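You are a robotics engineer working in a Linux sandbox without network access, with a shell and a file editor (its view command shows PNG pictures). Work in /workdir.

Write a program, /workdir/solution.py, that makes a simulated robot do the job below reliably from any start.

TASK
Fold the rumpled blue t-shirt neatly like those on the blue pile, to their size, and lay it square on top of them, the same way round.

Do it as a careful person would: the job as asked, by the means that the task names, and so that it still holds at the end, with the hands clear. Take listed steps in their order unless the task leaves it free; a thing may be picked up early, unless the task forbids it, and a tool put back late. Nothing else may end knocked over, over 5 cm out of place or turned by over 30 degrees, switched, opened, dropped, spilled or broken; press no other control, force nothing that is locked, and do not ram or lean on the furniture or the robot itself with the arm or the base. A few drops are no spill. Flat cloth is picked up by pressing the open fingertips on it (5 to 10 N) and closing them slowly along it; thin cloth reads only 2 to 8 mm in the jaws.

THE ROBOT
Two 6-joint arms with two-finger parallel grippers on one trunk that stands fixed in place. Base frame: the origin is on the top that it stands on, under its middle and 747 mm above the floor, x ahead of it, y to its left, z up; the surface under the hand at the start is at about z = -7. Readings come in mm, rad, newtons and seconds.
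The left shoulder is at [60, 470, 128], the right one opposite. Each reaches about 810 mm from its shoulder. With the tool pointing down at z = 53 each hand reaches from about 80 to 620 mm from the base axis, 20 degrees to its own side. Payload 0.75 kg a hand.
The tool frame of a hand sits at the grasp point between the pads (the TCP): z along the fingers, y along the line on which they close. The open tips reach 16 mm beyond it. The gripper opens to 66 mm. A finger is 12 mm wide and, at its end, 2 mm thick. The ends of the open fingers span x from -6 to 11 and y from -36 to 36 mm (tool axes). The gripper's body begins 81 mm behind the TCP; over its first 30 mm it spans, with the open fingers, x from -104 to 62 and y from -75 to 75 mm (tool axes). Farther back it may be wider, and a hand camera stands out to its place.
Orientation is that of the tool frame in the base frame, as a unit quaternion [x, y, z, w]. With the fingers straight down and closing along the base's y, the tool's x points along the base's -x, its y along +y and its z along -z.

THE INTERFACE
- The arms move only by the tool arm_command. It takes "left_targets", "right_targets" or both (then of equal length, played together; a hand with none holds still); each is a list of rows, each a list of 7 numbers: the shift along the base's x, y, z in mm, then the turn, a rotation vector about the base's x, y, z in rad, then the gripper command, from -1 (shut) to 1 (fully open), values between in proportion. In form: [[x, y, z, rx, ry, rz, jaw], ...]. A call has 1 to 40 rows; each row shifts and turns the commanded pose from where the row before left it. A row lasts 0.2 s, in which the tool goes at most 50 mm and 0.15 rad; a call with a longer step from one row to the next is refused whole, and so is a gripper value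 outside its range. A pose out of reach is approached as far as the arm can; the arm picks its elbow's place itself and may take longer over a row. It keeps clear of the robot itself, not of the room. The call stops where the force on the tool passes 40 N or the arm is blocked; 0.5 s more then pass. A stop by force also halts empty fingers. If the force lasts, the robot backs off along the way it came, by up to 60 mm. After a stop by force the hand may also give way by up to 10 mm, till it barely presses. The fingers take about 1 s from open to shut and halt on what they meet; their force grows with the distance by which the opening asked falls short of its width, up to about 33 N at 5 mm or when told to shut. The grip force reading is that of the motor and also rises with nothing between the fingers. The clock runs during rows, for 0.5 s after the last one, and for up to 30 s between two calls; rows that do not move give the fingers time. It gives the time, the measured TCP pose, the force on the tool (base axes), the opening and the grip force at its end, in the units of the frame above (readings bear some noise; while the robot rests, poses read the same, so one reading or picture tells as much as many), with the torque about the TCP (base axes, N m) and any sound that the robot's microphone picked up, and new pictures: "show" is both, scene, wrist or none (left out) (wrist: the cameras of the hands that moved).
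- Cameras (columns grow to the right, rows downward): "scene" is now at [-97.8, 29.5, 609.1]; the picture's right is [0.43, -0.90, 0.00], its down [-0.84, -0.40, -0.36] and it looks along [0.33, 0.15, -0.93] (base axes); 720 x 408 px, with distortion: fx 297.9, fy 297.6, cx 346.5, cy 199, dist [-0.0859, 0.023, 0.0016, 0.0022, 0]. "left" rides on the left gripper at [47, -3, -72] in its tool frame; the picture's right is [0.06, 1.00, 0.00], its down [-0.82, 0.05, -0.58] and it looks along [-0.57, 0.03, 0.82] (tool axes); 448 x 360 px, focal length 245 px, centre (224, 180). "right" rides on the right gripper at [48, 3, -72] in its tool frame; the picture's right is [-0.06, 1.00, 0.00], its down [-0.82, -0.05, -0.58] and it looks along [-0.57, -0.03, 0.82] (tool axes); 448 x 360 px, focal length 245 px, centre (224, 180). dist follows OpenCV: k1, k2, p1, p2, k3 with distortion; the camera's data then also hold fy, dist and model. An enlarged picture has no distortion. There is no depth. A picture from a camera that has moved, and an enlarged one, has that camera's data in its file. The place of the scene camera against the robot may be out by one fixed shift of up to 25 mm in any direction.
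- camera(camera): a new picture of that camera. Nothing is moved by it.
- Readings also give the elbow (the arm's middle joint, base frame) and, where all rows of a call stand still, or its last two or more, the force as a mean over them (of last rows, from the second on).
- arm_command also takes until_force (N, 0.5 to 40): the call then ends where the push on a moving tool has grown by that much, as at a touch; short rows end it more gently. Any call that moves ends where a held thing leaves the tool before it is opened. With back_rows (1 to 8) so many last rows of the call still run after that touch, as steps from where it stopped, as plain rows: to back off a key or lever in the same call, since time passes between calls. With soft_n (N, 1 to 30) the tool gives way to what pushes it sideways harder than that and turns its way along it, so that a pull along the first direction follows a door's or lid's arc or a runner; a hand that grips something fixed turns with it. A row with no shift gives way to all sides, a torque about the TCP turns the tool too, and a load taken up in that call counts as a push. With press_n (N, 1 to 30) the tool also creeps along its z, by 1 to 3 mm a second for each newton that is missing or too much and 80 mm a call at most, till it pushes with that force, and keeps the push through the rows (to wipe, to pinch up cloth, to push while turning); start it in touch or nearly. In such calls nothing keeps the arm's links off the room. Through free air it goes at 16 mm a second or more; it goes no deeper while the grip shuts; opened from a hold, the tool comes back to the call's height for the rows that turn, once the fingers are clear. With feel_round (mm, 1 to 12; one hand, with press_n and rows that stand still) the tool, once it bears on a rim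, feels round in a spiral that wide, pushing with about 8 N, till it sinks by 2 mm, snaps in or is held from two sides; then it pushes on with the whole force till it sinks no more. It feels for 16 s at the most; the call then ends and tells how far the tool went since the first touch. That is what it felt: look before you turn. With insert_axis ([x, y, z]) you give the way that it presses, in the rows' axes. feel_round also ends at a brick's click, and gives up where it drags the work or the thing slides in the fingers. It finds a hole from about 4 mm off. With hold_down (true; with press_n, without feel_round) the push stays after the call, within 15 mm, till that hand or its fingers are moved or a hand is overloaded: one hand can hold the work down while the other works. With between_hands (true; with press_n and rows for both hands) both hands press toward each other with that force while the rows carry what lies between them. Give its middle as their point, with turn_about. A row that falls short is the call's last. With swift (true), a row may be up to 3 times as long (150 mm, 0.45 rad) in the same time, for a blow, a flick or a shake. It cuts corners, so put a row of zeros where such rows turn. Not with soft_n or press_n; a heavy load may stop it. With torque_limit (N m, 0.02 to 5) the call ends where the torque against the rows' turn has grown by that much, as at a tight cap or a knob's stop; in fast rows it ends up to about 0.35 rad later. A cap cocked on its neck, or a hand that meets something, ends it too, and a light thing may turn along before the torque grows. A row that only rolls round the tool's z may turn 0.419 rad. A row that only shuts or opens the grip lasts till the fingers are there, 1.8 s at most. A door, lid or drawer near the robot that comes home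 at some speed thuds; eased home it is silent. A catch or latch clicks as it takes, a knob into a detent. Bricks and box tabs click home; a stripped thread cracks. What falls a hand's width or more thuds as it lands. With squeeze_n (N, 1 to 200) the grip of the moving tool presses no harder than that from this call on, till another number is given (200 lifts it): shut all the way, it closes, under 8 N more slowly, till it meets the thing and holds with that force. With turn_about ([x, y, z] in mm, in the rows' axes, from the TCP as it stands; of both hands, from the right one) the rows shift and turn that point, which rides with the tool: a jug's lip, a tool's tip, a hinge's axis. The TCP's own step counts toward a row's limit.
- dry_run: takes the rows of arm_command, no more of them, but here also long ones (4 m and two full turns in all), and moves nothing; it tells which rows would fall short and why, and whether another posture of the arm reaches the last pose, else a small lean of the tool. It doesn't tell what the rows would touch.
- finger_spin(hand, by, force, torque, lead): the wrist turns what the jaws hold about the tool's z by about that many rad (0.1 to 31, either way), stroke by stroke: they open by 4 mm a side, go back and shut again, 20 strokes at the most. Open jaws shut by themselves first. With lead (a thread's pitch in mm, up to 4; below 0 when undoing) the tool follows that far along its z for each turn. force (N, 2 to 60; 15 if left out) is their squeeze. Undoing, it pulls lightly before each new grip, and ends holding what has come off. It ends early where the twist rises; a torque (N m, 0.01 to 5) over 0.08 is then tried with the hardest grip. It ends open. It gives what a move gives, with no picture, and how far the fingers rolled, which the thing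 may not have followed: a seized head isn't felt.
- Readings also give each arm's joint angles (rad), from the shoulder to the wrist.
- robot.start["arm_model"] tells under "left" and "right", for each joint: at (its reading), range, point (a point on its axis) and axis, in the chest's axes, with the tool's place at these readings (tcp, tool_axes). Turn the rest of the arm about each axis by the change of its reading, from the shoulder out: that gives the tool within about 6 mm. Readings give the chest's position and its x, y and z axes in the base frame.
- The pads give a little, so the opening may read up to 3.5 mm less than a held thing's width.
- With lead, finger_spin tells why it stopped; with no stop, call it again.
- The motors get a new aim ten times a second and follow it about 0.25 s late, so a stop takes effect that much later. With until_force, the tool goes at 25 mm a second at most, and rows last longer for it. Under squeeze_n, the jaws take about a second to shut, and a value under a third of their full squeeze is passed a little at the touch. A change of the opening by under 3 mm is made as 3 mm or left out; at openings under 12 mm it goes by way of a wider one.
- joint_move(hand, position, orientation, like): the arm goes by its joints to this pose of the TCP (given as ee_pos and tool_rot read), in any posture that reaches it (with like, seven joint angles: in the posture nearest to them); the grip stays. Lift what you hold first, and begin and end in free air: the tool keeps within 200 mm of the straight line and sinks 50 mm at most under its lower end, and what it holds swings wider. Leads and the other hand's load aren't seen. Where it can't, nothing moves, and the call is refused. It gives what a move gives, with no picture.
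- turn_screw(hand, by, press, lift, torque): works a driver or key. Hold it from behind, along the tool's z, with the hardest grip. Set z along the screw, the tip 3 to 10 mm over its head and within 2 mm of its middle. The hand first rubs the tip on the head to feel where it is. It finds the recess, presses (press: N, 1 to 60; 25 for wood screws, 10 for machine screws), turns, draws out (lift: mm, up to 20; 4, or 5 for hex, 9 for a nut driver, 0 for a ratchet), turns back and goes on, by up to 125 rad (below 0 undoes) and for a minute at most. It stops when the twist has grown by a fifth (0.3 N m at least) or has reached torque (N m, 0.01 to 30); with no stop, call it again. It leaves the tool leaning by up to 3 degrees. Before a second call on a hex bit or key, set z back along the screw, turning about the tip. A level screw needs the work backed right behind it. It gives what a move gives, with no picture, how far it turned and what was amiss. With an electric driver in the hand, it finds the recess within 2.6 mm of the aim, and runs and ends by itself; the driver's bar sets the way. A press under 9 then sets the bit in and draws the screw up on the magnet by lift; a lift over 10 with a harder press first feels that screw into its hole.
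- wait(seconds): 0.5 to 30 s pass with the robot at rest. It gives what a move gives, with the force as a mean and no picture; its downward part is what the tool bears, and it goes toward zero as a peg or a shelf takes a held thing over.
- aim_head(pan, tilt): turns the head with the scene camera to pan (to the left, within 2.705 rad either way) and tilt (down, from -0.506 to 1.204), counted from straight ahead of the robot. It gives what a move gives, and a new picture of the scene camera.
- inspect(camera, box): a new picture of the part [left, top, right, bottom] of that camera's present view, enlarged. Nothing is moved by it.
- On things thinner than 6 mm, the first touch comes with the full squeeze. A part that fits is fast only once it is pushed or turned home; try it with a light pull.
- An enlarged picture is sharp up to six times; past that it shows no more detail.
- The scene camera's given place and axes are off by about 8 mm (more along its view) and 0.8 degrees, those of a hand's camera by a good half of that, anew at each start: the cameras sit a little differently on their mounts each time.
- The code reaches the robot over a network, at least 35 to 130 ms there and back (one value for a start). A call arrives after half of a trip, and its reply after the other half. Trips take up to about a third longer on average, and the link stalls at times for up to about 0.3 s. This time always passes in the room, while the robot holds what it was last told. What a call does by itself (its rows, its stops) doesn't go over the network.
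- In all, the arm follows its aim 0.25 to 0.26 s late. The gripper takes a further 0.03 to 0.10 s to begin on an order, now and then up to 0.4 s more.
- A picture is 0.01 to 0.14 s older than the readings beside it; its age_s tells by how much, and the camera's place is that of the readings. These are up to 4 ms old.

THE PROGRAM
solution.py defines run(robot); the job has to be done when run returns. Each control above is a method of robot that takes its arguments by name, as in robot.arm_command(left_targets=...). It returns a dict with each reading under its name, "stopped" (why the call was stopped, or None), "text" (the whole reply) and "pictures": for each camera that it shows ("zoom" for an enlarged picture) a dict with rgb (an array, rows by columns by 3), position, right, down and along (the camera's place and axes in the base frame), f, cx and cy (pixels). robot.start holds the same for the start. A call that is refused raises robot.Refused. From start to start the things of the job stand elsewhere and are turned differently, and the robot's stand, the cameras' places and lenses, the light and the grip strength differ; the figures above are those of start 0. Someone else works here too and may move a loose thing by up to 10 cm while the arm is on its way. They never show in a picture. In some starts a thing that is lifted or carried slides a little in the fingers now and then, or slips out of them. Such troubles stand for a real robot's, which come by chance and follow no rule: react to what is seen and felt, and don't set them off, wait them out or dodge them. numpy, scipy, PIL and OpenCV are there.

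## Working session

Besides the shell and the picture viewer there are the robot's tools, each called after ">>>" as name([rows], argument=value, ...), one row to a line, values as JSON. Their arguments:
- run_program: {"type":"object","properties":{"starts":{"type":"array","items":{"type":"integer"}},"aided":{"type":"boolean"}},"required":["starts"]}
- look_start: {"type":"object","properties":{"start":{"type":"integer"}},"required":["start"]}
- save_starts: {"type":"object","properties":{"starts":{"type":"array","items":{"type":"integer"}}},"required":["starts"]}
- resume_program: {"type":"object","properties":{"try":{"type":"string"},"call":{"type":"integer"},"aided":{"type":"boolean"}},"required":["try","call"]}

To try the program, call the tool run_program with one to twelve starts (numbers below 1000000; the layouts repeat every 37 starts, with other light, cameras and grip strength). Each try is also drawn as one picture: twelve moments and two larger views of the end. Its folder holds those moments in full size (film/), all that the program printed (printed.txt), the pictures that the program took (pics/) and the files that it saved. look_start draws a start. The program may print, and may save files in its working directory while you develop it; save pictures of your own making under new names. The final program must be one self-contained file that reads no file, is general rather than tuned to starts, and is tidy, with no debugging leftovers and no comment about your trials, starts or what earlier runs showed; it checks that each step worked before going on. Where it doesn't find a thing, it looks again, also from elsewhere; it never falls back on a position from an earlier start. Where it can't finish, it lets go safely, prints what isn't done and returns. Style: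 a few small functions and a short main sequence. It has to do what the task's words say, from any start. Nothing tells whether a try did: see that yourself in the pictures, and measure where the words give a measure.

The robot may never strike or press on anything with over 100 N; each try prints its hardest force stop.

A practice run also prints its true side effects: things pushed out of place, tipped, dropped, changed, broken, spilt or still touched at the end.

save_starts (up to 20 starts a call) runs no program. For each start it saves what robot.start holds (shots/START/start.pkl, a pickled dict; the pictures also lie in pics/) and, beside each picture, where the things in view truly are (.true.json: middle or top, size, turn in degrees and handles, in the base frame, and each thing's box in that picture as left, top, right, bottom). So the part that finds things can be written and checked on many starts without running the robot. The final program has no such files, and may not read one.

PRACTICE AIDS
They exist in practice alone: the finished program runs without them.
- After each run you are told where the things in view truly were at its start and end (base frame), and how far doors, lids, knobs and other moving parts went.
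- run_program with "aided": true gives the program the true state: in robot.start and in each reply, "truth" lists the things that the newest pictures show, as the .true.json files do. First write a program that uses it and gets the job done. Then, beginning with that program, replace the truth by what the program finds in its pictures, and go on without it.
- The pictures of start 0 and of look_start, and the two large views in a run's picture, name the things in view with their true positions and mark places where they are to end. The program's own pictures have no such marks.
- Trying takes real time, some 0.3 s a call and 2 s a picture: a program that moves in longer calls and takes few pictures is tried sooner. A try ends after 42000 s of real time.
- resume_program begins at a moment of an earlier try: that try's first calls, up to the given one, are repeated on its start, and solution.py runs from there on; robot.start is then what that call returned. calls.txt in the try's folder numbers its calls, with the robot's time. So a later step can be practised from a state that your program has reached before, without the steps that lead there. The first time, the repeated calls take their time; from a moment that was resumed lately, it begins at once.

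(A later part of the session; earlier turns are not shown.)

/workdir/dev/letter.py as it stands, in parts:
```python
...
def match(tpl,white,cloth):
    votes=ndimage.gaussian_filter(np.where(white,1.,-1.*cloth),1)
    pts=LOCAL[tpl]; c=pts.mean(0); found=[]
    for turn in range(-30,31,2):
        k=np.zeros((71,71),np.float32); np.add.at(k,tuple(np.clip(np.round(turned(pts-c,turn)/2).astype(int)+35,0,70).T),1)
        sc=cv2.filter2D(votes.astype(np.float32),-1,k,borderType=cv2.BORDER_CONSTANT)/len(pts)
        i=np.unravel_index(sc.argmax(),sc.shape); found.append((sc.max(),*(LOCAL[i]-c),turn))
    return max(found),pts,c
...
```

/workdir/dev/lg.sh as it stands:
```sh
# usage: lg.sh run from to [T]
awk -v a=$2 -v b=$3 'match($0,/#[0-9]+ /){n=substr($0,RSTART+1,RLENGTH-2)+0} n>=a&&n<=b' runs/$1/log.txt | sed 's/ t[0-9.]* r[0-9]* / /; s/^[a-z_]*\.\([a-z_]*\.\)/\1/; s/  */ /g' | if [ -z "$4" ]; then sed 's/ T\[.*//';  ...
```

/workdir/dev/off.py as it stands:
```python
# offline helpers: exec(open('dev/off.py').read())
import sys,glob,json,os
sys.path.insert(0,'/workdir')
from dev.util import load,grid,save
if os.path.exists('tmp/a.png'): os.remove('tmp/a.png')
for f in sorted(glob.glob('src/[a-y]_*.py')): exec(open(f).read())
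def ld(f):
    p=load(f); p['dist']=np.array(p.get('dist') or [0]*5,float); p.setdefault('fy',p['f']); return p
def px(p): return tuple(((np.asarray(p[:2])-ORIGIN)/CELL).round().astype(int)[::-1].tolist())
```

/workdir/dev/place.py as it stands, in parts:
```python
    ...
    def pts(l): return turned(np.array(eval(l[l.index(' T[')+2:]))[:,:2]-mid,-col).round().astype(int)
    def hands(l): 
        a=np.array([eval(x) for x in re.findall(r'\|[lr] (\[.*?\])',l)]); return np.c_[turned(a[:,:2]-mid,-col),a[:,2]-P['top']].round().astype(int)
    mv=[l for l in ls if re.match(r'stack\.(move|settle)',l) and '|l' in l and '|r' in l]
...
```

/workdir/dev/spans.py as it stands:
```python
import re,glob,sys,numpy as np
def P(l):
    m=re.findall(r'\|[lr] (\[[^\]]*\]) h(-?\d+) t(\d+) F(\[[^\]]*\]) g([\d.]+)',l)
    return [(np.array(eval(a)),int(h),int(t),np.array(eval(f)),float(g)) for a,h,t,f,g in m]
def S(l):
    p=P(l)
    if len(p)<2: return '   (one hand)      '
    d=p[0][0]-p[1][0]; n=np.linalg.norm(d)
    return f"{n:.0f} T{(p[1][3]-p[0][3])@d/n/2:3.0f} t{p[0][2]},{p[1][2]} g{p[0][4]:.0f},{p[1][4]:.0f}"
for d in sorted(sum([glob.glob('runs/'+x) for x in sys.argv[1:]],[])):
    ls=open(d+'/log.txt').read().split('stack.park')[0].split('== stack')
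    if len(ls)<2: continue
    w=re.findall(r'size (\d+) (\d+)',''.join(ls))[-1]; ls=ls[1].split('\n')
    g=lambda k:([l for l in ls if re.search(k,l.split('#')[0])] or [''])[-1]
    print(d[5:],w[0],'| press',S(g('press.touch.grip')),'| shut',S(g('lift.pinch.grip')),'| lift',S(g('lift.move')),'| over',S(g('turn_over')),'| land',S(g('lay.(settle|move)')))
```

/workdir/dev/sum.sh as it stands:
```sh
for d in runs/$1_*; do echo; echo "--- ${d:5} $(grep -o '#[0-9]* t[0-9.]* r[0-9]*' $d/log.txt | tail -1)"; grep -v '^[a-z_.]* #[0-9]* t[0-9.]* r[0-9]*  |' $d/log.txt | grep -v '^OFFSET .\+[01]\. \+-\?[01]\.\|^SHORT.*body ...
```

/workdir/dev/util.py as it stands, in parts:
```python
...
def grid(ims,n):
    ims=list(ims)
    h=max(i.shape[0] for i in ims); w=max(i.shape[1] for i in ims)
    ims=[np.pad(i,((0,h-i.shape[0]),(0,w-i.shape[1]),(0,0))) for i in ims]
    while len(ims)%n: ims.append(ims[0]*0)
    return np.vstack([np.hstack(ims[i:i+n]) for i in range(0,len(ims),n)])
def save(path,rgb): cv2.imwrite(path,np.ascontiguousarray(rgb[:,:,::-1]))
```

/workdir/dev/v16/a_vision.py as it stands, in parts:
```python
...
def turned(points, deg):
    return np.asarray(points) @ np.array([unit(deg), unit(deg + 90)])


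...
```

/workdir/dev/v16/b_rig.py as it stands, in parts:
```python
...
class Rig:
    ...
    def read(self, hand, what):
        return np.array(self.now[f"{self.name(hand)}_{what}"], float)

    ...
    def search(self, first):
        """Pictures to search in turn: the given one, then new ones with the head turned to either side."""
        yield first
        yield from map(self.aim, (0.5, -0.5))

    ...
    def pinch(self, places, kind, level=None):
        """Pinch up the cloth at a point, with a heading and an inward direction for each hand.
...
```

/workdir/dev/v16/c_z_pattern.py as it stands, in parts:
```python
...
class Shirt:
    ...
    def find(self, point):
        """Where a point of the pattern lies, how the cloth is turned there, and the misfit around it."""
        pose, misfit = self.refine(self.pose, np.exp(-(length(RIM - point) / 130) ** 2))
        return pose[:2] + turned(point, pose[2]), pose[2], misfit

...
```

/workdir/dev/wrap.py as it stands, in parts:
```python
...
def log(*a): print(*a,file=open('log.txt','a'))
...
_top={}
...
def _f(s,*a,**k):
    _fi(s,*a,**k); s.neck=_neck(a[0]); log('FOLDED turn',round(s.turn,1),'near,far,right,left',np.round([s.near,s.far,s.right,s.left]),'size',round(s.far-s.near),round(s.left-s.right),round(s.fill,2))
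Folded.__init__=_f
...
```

View /workdir/tmp/a.png

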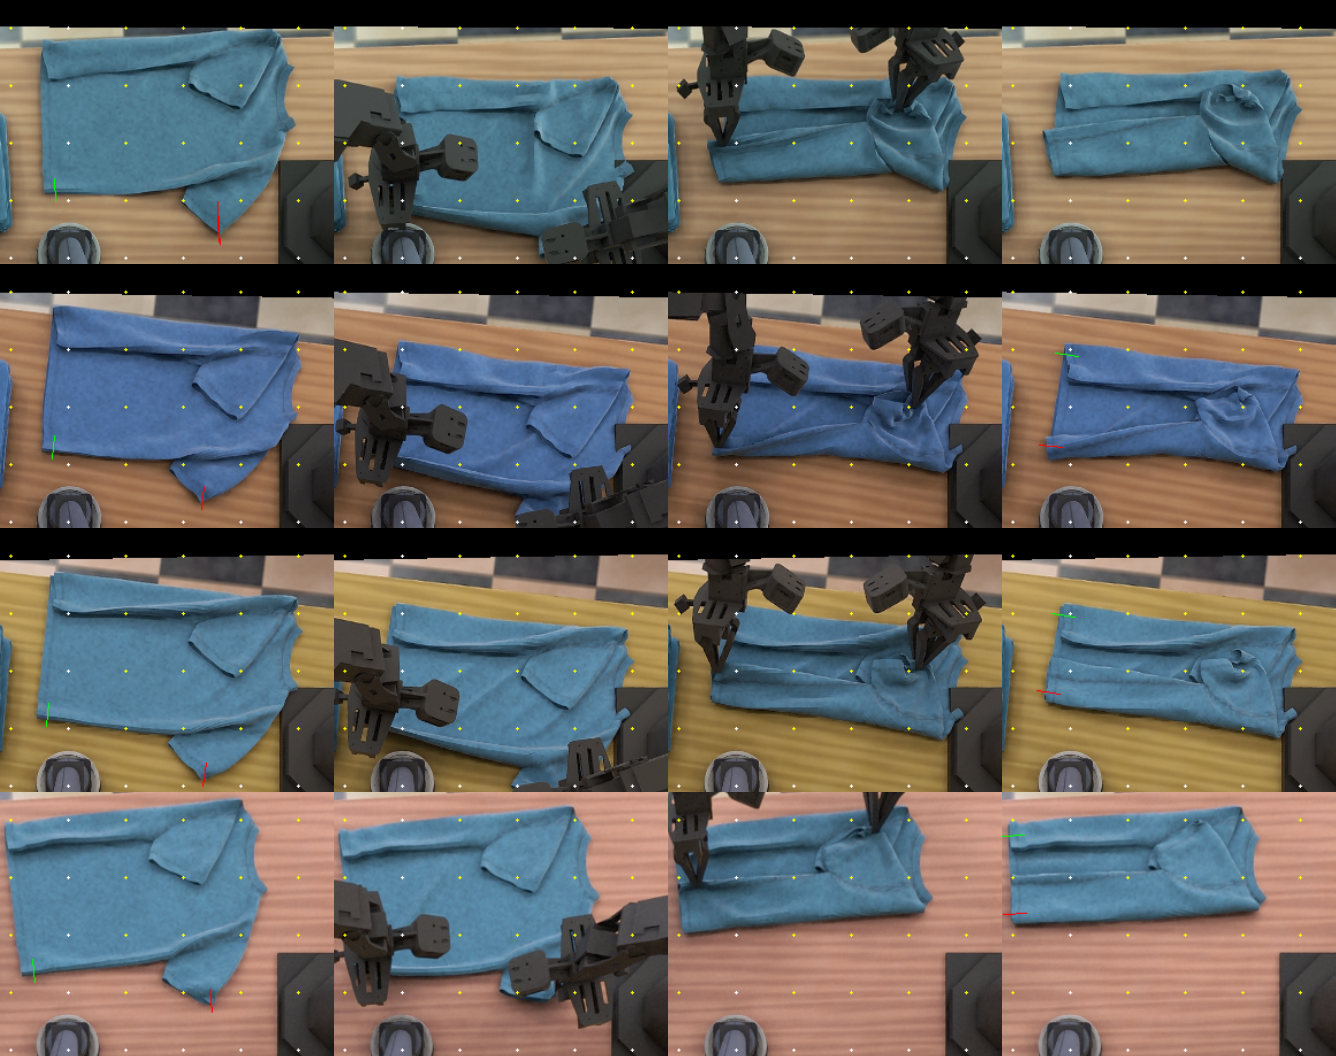

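```bash
cd /workdir && for r in 060_start86 063_start123 064_start190 064_start187 064_start198; do grep -B4 -A22 "== fold_side" runs/$r/log.txt | sed '/== fold_half/,$d' | grep "FOLDED\|fold_side.move\|pinch.grip" | sed 's/ T\[.*//; s/ t[0-9.]* r[0-9]* / /; s/near,far,right,left//' | cut -c1-130; echo; done; python3 - <<'EOF'
import glob,re,collections
C=collections.Counter()
for f in sorted(glob.glob('runs/0[56][0-9]_*/log.txt')):
    if f[5:8]<'059' or f[5:8]=='063': continue
    seq=[]
    for l in open(f):
        m=re.match(r'(\w+)\.pinch\.grip',l)
        if m: seq.append((m[1],''.join(re.findall(r'\|(\w) ',l))))
        elif seq and not re.match(r'\w*\.?(pinch|press|touch)\.',l):
            C[(seq[0][0],' '.join(s[1] for s in seq))]+=1; seq=[]
for k in sorted(C): print(k,C[k],end='; ')
EOF
```

```text
FOLDED turn -7.5  [  68.  364. -368.   70.] size 296 438 0.78
fold_side.pinch.grip #79  |l [127,33,-9] h-98 t4 F[1,0,16] g2.2 |r [21,-234,-5] h83 t3 F[3,0,24] g3.1 
fold_side.move #81  |l [95,38,11] h-98 t0 F[2,-12,-3] g2.2 |r [-35,-258,11] h96 t1 F[-2,7,-1] g2.6 
FOLDED turn -7.5  [  43.  309. -373.   46.] size 266 419 0.67
fold_side.move #83  |l [180,27,16] h-97 t30 F[-6,12,0] g2.2 |r [191,-297,7] h97 t31 F[-6,-4,2] g2.6 
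FOLDED turn -8.0  [ 140.  308. -369.   54.] size 168 423 0.82
fold_side.move #85  |l [188,26,5] h-97 t30 F[-7,12,1] g2.2 |r [199,-295,4] h97 t30 F[-6,-4,2] g2.6 
FOLDED turn -8.3  [ 142.  313. -368.   61.] size 172 429 0.87

FOLDED turn -7.0  [  89.  367. -367.   64.] size 278 431 0.8
fold_side.pinch.grip #79  |l [136,26,-8] h-97 t4 F[2,-3,13] g3.2 |r [43,-235,-4] h83 t3 F[1,2,14] g3.1 
fold_side.move #81  |l [101,27,12] h-97 t3 F[1,-13,-3] g3.1 |r [-28,-256,14] h96 t1 F[-1,7,-1] g2.9 
FOLDED turn -7.0  [  57.  305. -375.   32.] size 248 408 0.66
fold_side.move #83  |l [115,27,17] h-97 t29 F[-5,11,-1] g2.9 |r [189,-290,8] h97 t31 F[-6,-5,1] g2.9 
FOLDED turn -6.5  [ 125.  298. -372.   25.] size 173 396 0.69
fold_side.move #85  |l [117,27,5] h-97 t30 F[-4,12,1] g2.9 |r [198,-289,5] h97 t30 F[-6,-4,2] g2.9 
FOLDED turn -7.0  [ 119.  304. -370.   47.] size 185 417 0.82

FOLDED turn 6.0  [  82.  398. -367.   65.] size 316 433 0.77
fold_side.pinch.grip #75  |l [138,59,-1] h-84 t3 F[-1,-1,15] g2.2 |r [89,-243,-2] h96 t4 F[4,3,23] g2.6 
fold_side.move #77  |l [137,61,13] h-84 t1 F[0,-3,-5] g2.1 |r [87,-254,17] h101 t1 F[1,8,-1] g2.4 
FOLDED turn 6.0  [ 122.  387. -362.   61.] size 265 423 0.65
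fold_side.move #79  |l [275,70,26] h-83 t30 F[-9,10,0] g2.1 |r [362,-231,12] h100 t30 F[-11,-7,0] g2.4 
FOLDED turn 5.2  [ 214.  390. -357.   69.] size 176 426 0.88
fold_side.move #81  |l [286,75,12] h-84 t30 F[-10,9,2] g2.2 |r [366,-230,11] h101 t30 F[-12,-7,1] g2.4 
FOLDED turn 3.9  [ 222.  395. -349.   79.] size 173 428 0.94

FOLDED turn -0.5  [  74.  394. -360.   71.] size 320 431 0.76
fold_side.pinch.grip #76  |l [159,56,-3] h-90 t4 F[2,0,16] g2.2 |r [52,-241,-3] h90 t4 F[5,-2,26] g2.5 
fold_side.move #78  |l [131,55,14] h-90 t0 F[3,-11,-2] g2.2 |r [25,-255,14] h96 t0 F[-1,10,-2] g2.2 
FOLDED turn -0.5  [  82.  362. -358.   61.] size 280 419 0.72
fold_side.move #80  |l [251,56,19] h-90 t30 F[-9,12,0] g2.2 |r [320,-262,12] h96 t31 F[-8,-4,2] g2.2 
FOLDED turn 0.0  [ 190.  360. -356.   62.] size 170 418 0.84
fold_side.move #82  |l [253,56,10] h-90 t30 F[-9,11,0] g2.2 |r [328,-263,9] h96 t30 F[-10,-5,1] g2.2 
FOLDED turn -0.9  [ 196.  366. -353.   71.] size 169 424 0.91

FOLDED turn 3.0  [  90.  407. -353.   78.] size 316 430 0.76
fold_side.pinch.grip #75  |l [160,67,1] h-86 t4 F[2,1,16] g3.5 |r [82,-228,-2] h93 t4 F[5,-4,24] g2.4 
fold_side.move #77  |l [128,66,14] h-87 t0 F[-1,3,-3] g3.2 |r [53,-245,17] h100 t1 F[0,9,-3] g2.2 
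FOLDED turn 3.0  [ 110.  370. -344.   69.] size 260 412 0.75
fold_side.move #79  |l [257,68,21] h-87 t30 F[-8,10,0] g3.0 |r [337,-234,13] h101 t30 F[-9,-6,0] g2.2 
FOLDED turn 5.0  [ 192.  363. -351.   69.] size 171 420 0.83
fold_side.move #81  |l [262,73,11] h-87 t31 F[-8,10,1] g3.0 |r [341,-234,11] h101 t30 F[-8,-5,1] g2.2 
FOLDED turn 3.7  [ 198.  367. -346.   78.] size 170 424 0.87

('fold_half', 'lr') 34; ('fold_side', 'lr') 34; ('fold_side', 'lr r r') 1; ('lift', 'lr') 28; ('lift', 'lr l') 1; ('lift', 'lr l l') 4; ('open_out', 'lr') 71; ('open_out', 'lr l') 1; ('open_out', 'lr l l l') 1; ('open_out', 'lr r r r') 1; ('open_out', 'r') 44; ('take_any', 'l') 2; ('take_tip', 'l') 100; ('take_tip', 'l l') 3; ('take_tip', 'l l l') 1; ('take_tip', 'r') 105; ('take_tip', 'r r') 4; ('take_tip', 'r r r r') 1; 
```

```bash
cd /workdir && cat > tmp/t.py <<'EOF'
exec(open('dev/off.py').read())
import re
for f in sorted(glob.glob('runs/0[56][0-9]_*/log.txt')):
    if f[5:8]<'059': continue
    s=open(f).read()
    if '== fold_side' not in s: continue
    E=float(re.search(r'survey \S+ \[\s*(\S+)',s)[1]); s=s[s.find('== fold_side'):]
    F=[[float(m[1])]+list(map(float,m[2].split()))+[float(m[3])] for m in re.finditer(r'FOLDED turn (\S+) \S+ \[(.*)\] size \d+ \d+ (\S+)',s)][:4]
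    P=[[np.array(eval(x))[:2] for x in re.findall(r'\|[lr] (\[.*?\])',l)] for l in re.findall(r'fold_side.(?:pinch.shift|move) .*\|l .*\|r .*',s)][:2]
    if len(F)<4: continue
    t=F[0][0]; a,b=[turned(p,-t) for p in P]
    print(f[5:-8].replace('_start',':'),int(E),'reach',round(F[0][2]-a[1,0]),'->',round(F[1][2]-b[1,0]),'dR',(b[1]-a[1]).round(),'dL',round(b[0,0]-a[0,0]),'dturn',round(F[3][0]-t,1),'fill',F[3][5])
EOF
python3 tmp/t.py
```

```text
059:75 480 reach 335 -> 322 dR [ -2. -10.] dL -1 dturn -0.5 fill 0.9
059:81 628 reach 329 -> 323 dR [-4.  4.] dL -1 dturn -1.9 fill 0.9
059:84 428 reach 325 -> 316 dR [-23. -26.] dL -9 dturn -0.6 fill 0.91
059:86 360 reach 319 -> 310 dR [-47. -22.] dL -27 dturn -0.1 fill 0.91
059:87 412 reach 341 -> 330 dR [-27.  -7.] dL -26 dturn 0.1 fill 0.93
059:88 460 reach 331 -> 321 dR [ -4. -23.] dL -2 dturn 0.2 fill 0.92
059:91 448 reach 331 -> 319 dR [ -2. -14.] dL -2 dturn -1.5 fill 0.87
059:94 396 reach 327 -> 322 dR [-28. -15.] dL -23 dturn -0.5 fill 0.92
059:96 428 reach 332 -> 323 dR [ -3. -12.] dL -1 dturn 0.0 fill 0.93
060:111 636 reach 336 -> 325 dR [-4. -7.] dL -1 dturn -0.5 fill 0.94
060:113 400 reach 336 -> 328 dR [-26. -13.] dL -24 dturn -0.4 fill 0.93
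060:116 448 reach 330 -> 324 dR [ -5. -17.] dL 0 dturn -2.2 fill 0.89
060:119 424 reach 320 -> 312 dR [-14.  -9.] dL -4 dturn 0.6 fill 0.94
060:120 748 reach 331 -> 327 dR [ -5. -14.] dL 0 dturn 0.5 fill 0.93
060:122 436 reach 340 -> 338 dR [ -9. -10.] dL -9 dturn 1.7 fill 0.92
060:126 600 reach 330 -> 315 dR [ -5. -23.] dL 3 dturn 0.0 fill 0.84
060:75 480 reach 339 -> 325 dR [ -2. -10.] dL -1 dturn 0.0 fill 0.91
060:86 356 reach 311 -> 310 dR [-54. -20.] dL -27 dturn -0.8 fill 0.87
060:87 412 reach 347 -> 334 dR [-28. -15.] dL -25 dturn 0.2 fill 0.91
060:94 396 reach 338 -> 330 dR [-30. -13.] dL -25 dturn -2.5 fill 0.92
061:111 636 reach 339 -> 321 dR [ 1. -8.] dL -1 dturn 0.2 fill 0.92
061:119 424 reach 322 -> 306 dR [-12. -18.] dL -3 dturn 0.7 fill 0.93
061:86 360 reach 315 -> 312 dR [-51. -21.] dL -27 dturn -1.0 fill 0.88
061:87 412 reach 328 -> 317 dR [-34. -16.] dL -26 dturn 1.7 fill 0.89
063:123 360 reach 294 -> 302 dR [-70. -22.] dL -29 dturn 0.0 fill 0.82
063:124 408 reach 343 -> 341 dR [-26.  -8.] dL -29 dturn 2.1 fill 0.94
063:148 636 reach 332 -> 321 dR [ -3. -10.] dL -3 dturn 1.4 fill 0.92
063:150 396 reach 333 -> 322 dR [-27. -22.] dL -24 dturn 3.5 fill 0.89
063:163 644 reach 340 -> 329 dR [ -3. -24.] dL -3 dturn 2.8 fill 0.91
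064:186 484 reach 337 -> 323 dR [ -5. -13.] dL -2 dturn 0.5 fill 0.9
064:187 400 reach 341 -> 335 dR [-26.  -4.] dL -21 dturn -0.4 fill 0.91
064:188 468 reach 339 -> 320 dR [  1. -14.] dL -3 dturn -1.0 fill 0.89
064:189 640 reach 345 -> 332 dR [ -1. -23.] dL -2 dturn 1.0 fill 0.92
064:190 448 reach 338 -> 327 dR [0. 1.] dL 0 dturn -2.1 fill 0.94
064:191 372 reach 315 -> 289 dR [-46. -31.] dL -33 dturn -2.5 fill 0.82
064:192 632 reach 331 -> 320 dR [-2.  1.] dL 2 dturn 1.5 fill 0.9
064:193 424 reach 330 -> 313 dR [ -4. -22.] dL -5 dturn 1.1 fill 0.9
064:196 432 reach 315 -> 304 dR [-17. -23.] dL -4 dturn 1.0 fill 0.88
064:198 408 reach 340 -> 330 dR [-27.  -5.] dL -28 dturn 0.7 fill 0.87
```

```bash
cd /workdir && bash dev/lg.sh 064_start197 34 60 | grep -v "touch\|release" | cut -c1-130; python3 - <<'EOF'
exec(open('dev/off.py').read())
o=[cv2.resize((255*(cv2.imread(f'runs/064_start197/v{n:03d}_top.png')[55:275,120:400,::-1]/255)**.8).astype(np.uint8),None,fx=1.25,fy=1.25,interpolation=cv2.INTER_CUBIC) for n in (33,44,60,85)]
save('tmp/a.png',grid(o,4))
EOF
```

```text
press.move #36 |r [87,-92,50] h33 t2 F[0,3,4] g40.5
press.settle #37 |r [86,-91,9] h33 t1 F[-1,3,3] g40.5
pinch.grip #39 |r [85,-87,4] h33 t1 F[-1,3,10] g3.9
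pinch.shift #40 |r [85,-98,16] h33 t3 F[0,-2,-6] g3.7
lay_out.move #41 |l [47,25,343] h18 t21 F[0,-8,0] g2.7 |r [-72,-309,372] h83 t2 F[6,-2,-10] g3.7
lay_out.move #42 |l [42,39,325] h18 t14 F[-1,-18,7] g2.7 |r [-79,-311,324] h84 t0 F[-2,12,8] g3.7
lay_out.move #43 |l [341,17,19] h19 t1 F[-8,6,1] g2.7 |r [303,-360,12] h85 t31 F[-8,3,0] g3.7
shirt 0.93 [228. 20. 184.] 9.0 down 83552.0
HOLD spots [[-113.0, 11.0], [-49.0, 385.0]] -> ([[99.0, 20.0], [115.0, 379.0]], ['left', 'right'])
press.move #47 |l [129,-12,76] h-87 t3 F[0,-3,4] g39.8 |r [124,-337,55] h84 t11 F[2,1,4] g39.8
press.settle #48 |l [128,-8,8] h-87 t0 F[1,-3,4] g39.8 |r [124,-337,8] h84 t12 F[0,2,5] g39.8
pinch.grip #51 |l [129,-9,-1] h-87 t1 F[1,-1,4] g2.6 |r [126,-336,1] h84 t12 F[2,5,17] g3.4
pinch.shift #52 |l [127,-1,7] h-87 t3 F[0,2,-6] g2.6 |r [122,-343,27] h84 t14 F[1,-1,-7] g3.4
lay_out.move #53 |l [78,17,365] h-96 t22 F[1,-13,9] g2.6 |r [-69,-298,357] h84 t1 F[4,-5,-9] g3.2
lay_out.move #54 |l [71,38,326] h-97 t13 F[0,-15,8] g2.6 |r [-77,-297,322] h84 t0 F[-3,7,7] g3.4
lay_out.move #55 |l [342,17,16] h-96 t28 F[-12,11,0] g2.6 |r [305,-348,9] h84 t31 F[-10,-2,0] g3.2
shirt 0.85 [213. 57. 195.] 14.9 up 77508.0
HOLD spots [[-115.0, 72.0], [16.0, 415.0]] -> None
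```

View /workdir/tmp/a.png

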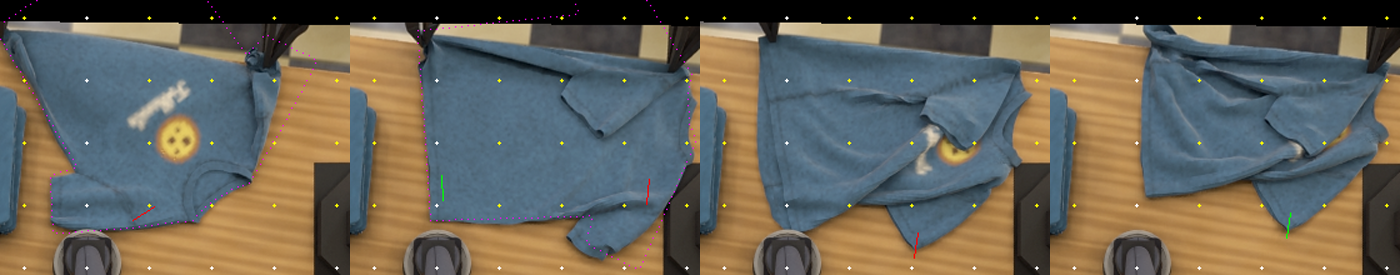

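```bash
cd /workdir && cat > dev/turns.py <<'EOF'
import re,glob,sys
o=[]
for f in sorted(glob.glob('runs/0*/log.txt')):
    if f[5:8]<sys.argv[1]: continue
    T=False; E=0
    for l in open(f):
        if l.startswith('survey '): E=int(float(re.search(r'survey \S+ \[\s*(\S+)',l)[1]))
        if l.startswith('HOLD'): T="'left'" in l; G={}; F={}
        elif T and 'touch.grip' in l: F.update({h:int(z) for h,z in re.findall(r'\|(\w) \S+ h\S+ t\d+ F\[-?\d+,-?\d+,(-?\d+)\]',l)})
        elif T and 'pinch.grip' in l: G.update({h:(int(z),float(g)) for h,z,g in re.findall(r'\|(\w) \S+ h\S+ t\d+ F\[-?\d+,-?\d+,(-?\d+)\] g([\d.]+)',l)})
        elif T and l.startswith('shirt'):
            m=re.match(r'shirt (\S+) \[.*\] (\S+)',l); o.append((float(m[1]),f[5:-8].replace('_start',':'),E,f"L{F['l']}/{G['l'][0]}/{G['l'][1]} R{F['r']}/{G['r'][0]}/{G['r'][1]}",G['l'][1],G['r'][1])); T=False
o.sort()
for x in o[:26]: print(*x[:4])
import numpy as np
for k in (4,5):
  for lo,hi in((0,2),(2,2.5),(2.5,3),(3,3.5),(3.5,4),(4,5),(5,20)):
    v=[x[0] for x in o if lo<=x[k]<hi]; print('LR'[k-4],lo,hi,len(v),sum(a<.945 for a in v),end=' | ')
  print()
EOF
python3 dev/turns.py 059
```

```text
0.84 059:90 408 L16/10/2.2 R21/14/3.8
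0.85 061:126 600 L11/7/2.8 R12/9/3.7
0.85 064:197 360 L11/4/2.6 R12/17/3.4
0.86 063:156 420 L12/6/3.9 R11/11/3.9
0.9 060:87 412 L17/13/3.4 R21/16/3.6
0.92 059:90 408 L16/13/1.9 R26/18/4.1
0.92 059:94 396 L15/11/2.7 R19/16/3.1
0.92 063:156 420 L10/8/3.9 R18/15/3.9
0.93 059:98 308 L10/9/4.3 R15/12/4.0
0.93 060:122 436 L11/9/3.0 R14/8/3.7
0.94 059:81 628 L17/11/2.4 R17/17/4.5
0.94 059:84 428 L12/13/3.8 R11/12/4.3
0.94 060:116 448 L16/10/4.2 R20/12/4.4
0.94 060:116 448 L16/13/3.2 R19/14/3.0
0.94 061:94 396 L11/3/2.3 R12/10/3.1
0.94 063:123 360 L12/12/3.6 R18/16/4.1
0.95 060:119 424 L12/8/3.5 R13/13/4.3
0.95 060:120 748 L18/12/4.4 R21/17/3.4
0.95 061:86 360 L11/12/4.2 R14/15/4.6
0.95 063:123 360 L12/8/3.4 R11/12/3.2
0.95 064:196 432 L11/12/3.4 R12/8/3.6
0.96 059:86 360 L11/9/4.0 R13/15/4.2
0.96 059:86 360 L12/6/3.1 R16/15/3.3
0.96 059:87 412 L11/8/3.1 R13/12/3.6
0.96 059:88 460 L10/10/3.1 R15/11/3.1
0.96 059:96 428 L10/11/5.4 R14/12/3.8
L 0 2 1 1 | L 2 2.5 3 3 | L 2.5 3 6 3 | L 3 3.5 17 3 | L 3.5 4 16 4 | L 4 5 37 2 | L 5 20 2 0 | 
R 0 2 0 0 | R 2 2.5 0 0 | R 2.5 3 1 0 | R 3 3.5 15 4 | R 3.5 4 23 6 | R 4 5 40 6 | R 5 20 3 0 | 
```

```bash
cd /workdir && for r in 189 192; do sed -n '/== stack/,/let_go.grip/p' runs/064_start$r/log.txt | grep -v "touch\|TRUEP" | sed 's/ T\[.*//; s/ t[0-9.]* r[0-9]* / /; s/^[a-z]*\.//' | cut -c1-125 | tail -15; echo; done
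```

```text
pinch.shift #157  |l [206,-85,11] h-96 t20 F[2,-1,-5] g7.7 |r [338,-107,5] h-142 t6 F[-3,1,-6] g5.6 
lift.move #158  |l [230,76,266] h-174 t34 F[-7,6,-6] g7.4 |r [258,-33,252] h-175 t23 F[7,13,6] g4.6 
turn_over.move #159  |l [233,75,252] h2 t53 F[-1,0,-2] g7.5 |r [236,-42,259] h5 t48 F[-6,2,-5] g4.2 
lay.move #160  |l [-3,237,255] h4 t49 F[5,-7,-5] g7.5 |r [9,115,251] h4 t42 F[0,-4,-6] g4.5 
lay.move #161  |l [-11,238,207] h4 t48 F[-7,-15,4] g7.7 |r [1,112,212] h4 t44 F[0,13,3] g4.5 
lay.move #162  |l [116,257,120] h5 t36 F[-2,-19,5] g8.2 |r [121,127,119] h5 t45 F[0,17,3] g4.2 
lay.settle #163  |l [157,267,77] h4 t35 F[-1,-11,4] g7.7 |r [157,128,75] h5 t45 F[-2,10,2] g4.2 
lay.settle #164  |l [155,266,76] h5 t35 F[-1,-9,4] g7.4 |r [163,128,73] h4 t45 F[-4,7,1] g4.2 
OFFSET [ 7. 55. -6.] emblem 0.8 [-7. 37.] out 644.0
align.settle #166  |l [143,264,77] h12 t40 F[5,-7,1] g7.7 |r [179,130,78] h13 t45 F[-6,7,0] g4.2 
OFFSET [18. 46.  2.] emblem 0.75 [ 5. 35.] out 236.0
align.settle #168  |l [144,264,76] h21 t40 F[-2,-14,-3] g7.4 |r [192,134,78] h21 t45 F[-9,1,0] g4.2 
OFFSET [24. 41.  6.] emblem 0.76 [10. 34.] out 68.0
align.settle #170  |l [139,262,77] h31 t38 F[1,-12,-5] g7.2 |r [207,139,77] h31 t45 F[-12,-2,0] g4.2 
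let_go.grip #171  |l [138,264,75] h33 t37 F[-1,-5,-3] g32.2 |r [226,132,74] h31 t44 F[-6,-13,0] g32.2 

pinch.grip #126  |l [219,-66,7] h-92 t23 F[3,3,10] g8.2 |r [348,-65,-2] h-140 t7 F[-5,2,13] g9.2 
pinch.shift #127  |l [215,-59,14] h-92 t20 F[2,2,-5] g7.1 |r [345,-74,6] h-140 t5 F[-3,1,-4] g8.2 
lift.move #128  |l [229,73,262] h-174 t33 F[-8,7,-6] g6.8 |r [260,-39,249] h-175 t23 F[6,11,4] g7.7 
turn_over.move #129  |l [233,78,244] h4 t52 F[-2,3,-5] g6.8 |r [237,-39,253] h6 t47 F[-1,3,0] g7.1 
lay.move #130  |l [-14,260,249] h5 t48 F[6,-4,-6] g6.6 |r [-7,135,245] h5 t45 F[0,-9,-4] g7.3 
lay.move #131  |l [-25,267,205] h6 t43 F[-4,-6,4] g6.8 |r [-12,137,205] h5 t42 F[-1,3,1] g7.5 
lay.move #132  |l [95,286,116] h5 t49 F[-1,-7,5] g7.3 |r [106,148,116] h6 t45 F[-1,9,2] g7.5 
lay.settle #133  |l [134,291,77] h6 t41 F[-4,-9,0] g7.1 |r [141,156,75] h5 t44 F[-5,2,0] g7.3 
OFFSET [-23.   8.   0.] emblem 0.8 [-27.   7.] out 0.0
align.settle #135  |l [137,292,80] h8 t42 F[1,-11,-4] g7.1 |r [153,157,81] h7 t45 F[-7,1,0] g7.3 
OFFSET [-15.   3.   4.] emblem 0.79 [-18.   5.] out 0.0
align.settle #137  |l [144,292,84] h8 t41 F[8,-12,-1] g7.1 |r [159,156,82] h8 t45 F[-8,1,-1] g7.3 
OFFSET [-9.  1.  4.] emblem 0.8 [-11.   3.] out 0.0
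align.settle #139  |l [146,292,83] h7 t39 F[10,-12,2] g7.1 |r [162,156,81] h7 t45 F[-7,1,-1] g7.3 
let_go.grip #140  |l [142,299,78] h5 t38 F[4,-1,1] g32.0 |r [153,159,83] h8 t45 F[2,5,2] g32.1 
```

```bash
cd /workdir && cat dev/skew.py; python3 dev/res.py 185 '064_*' -p; for r in 186 188 189 190 192 193 196 198; do echo $r $(grep "OFFSET" runs/064_start$r/log.txt | sed 's/OFFSET//; s/emblem.*//' | tr -d '.\n'); done; for r in 186 188 189 190 192 193 196 198; do grep TRUEP runs/064_start$r/log.txt | tail -1 | tr -d ' '| cut -c1-90; done
```

```text
import re,glob,sys,numpy as np
exec(open('dev/spans.py').read().split('def S')[0])
u=lambda a:np.array([np.cos(np.radians(a)),np.sin(np.radians(a))])
for d in sorted(sum([glob.glob('runs/'+x) for x in sys.argv[1:]],[])):
    s=open(d+'/log.txt').read(); ls=s.split('stack.park')[0].split('== stack')
    if len(ls)<2 or 'TRUEP' not in ls[1]: continue
    m=re.findall(r'FOLDED turn (\S+) near,far,right,left \[(.*)\]',ls[0])[-1]; t=float(m[0]); b=np.array(m[1].split(),float); ls=ls[1].split('\n')
    col=float(re.search(r'pile \[.*\] (\S+)',s)[1])
    g=lambda k:([l for l in ls if re.search(k,l.split('#')[0])] or [''])[-1]
    p=P(g('lift.pinch.shift')); a=[q[0][:2]@u(t+90)-b[2] for q in p]
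    i=[k for k,l in enumerate(ls) if l.startswith('OFFSET')][0]; q=P(ls[i-1]); h=P([l for l in ls if 'lay.move' in l][1])
    print(d[5:].replace('start',''),f"L at {p[0][0][:2]} along L {a[0]:.0f} R {a[1]:.0f} d {a[0]-a[1]:3.0f} | hang dz {h[0][0][2]-h[1][0][2]:3.0f} land dx {(q[0][0]-q[1][0])[:2]@u(col):3.0f} |",ls[i][7:25],re.sub(r'corners.*neck','neck',ls[i+1][6:]).split('mid')[0])
186 [-30 -4 -16] [-10 -10 -2] [-6 -5 -6] [ 3 1 -4] [ 5 3 -4] [ 5 3 -4]
188 [-33 -17 4] [-14 -9 0] [-8 -2 -4] [ 8 0 -12] [14 6 -4] [16 6 -4]
189 [ 7 55 -6] [18 46 2] [24 41 6] [35 24 10] [40 18 2] [19 1 -4] [15 -0 -2] [15 -0 0]
190 [-45 12 -6] [-28 -3 2] [-16 -3 2] [-10 -6 6] [-10 -6 8] [-10 -6 6]
192 [-23 8 0] [-15 3 4] [-9 1 4] [-8 9 6] [-9 5 6] [-5 2 4] [-5 2 4]
193 [-36 -14 12] [-20 -6 6] [-11 1 2] [ 1 5 -6] [ 5 7 -4] [ 5 7 -4]
196 [-20 -23 2] [ -7 -17 0] [-1 -9 -4] [ 5 -5 -8] [13 0 -2] [13 0 -2]
198 [-37 3 18] [-22 6 18] [-6 11 8] [-0 5 -4] [ 2 6 -4] [-0 9 0]
TRUEPc[-8,14]corners[[-102,-81],[98,-82],[98,105],[-103,103]]neck[94,28]mid/top13.036.0ope
TRUEPc[1,4]corners[[76,-88],[125,79],[-66,101],[-107,-72]]neck[109,10]mid/top15.041.0open0
TRUEPc[-8,-14]corners[[-97,82],[94,74],[84,-114],[-104,-82]]neck[99,-1]mid/top14.037.0open
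TRUEPc[-3,5]corners[[-77,-104],[90,-71],[85,109],[-98,82]]neck[95,33]mid/top13.036.0open0.
TRUEPc[-19,6]corners[[75,90],[85,-71],[-92,-98],[-115,90]]neck[85,7]mid/top15.039.0open0.2
TRUEPc[-3,6]corners[[85,-91],[111,89],[-79,104],[-113,-68]]neck[105,9]mid/top14.038.0open0
TRUEPc[-3,14]corners[[-103,-82],[91,-65],[107,107],[-97,90]]neck[91,21]mid/top15.040.0open
TRUEPc[-6,2]corners[[80,-87],[106,85],[-88,98],[-103,-76]]neck[100,28]mid/top15.037.0open0
```

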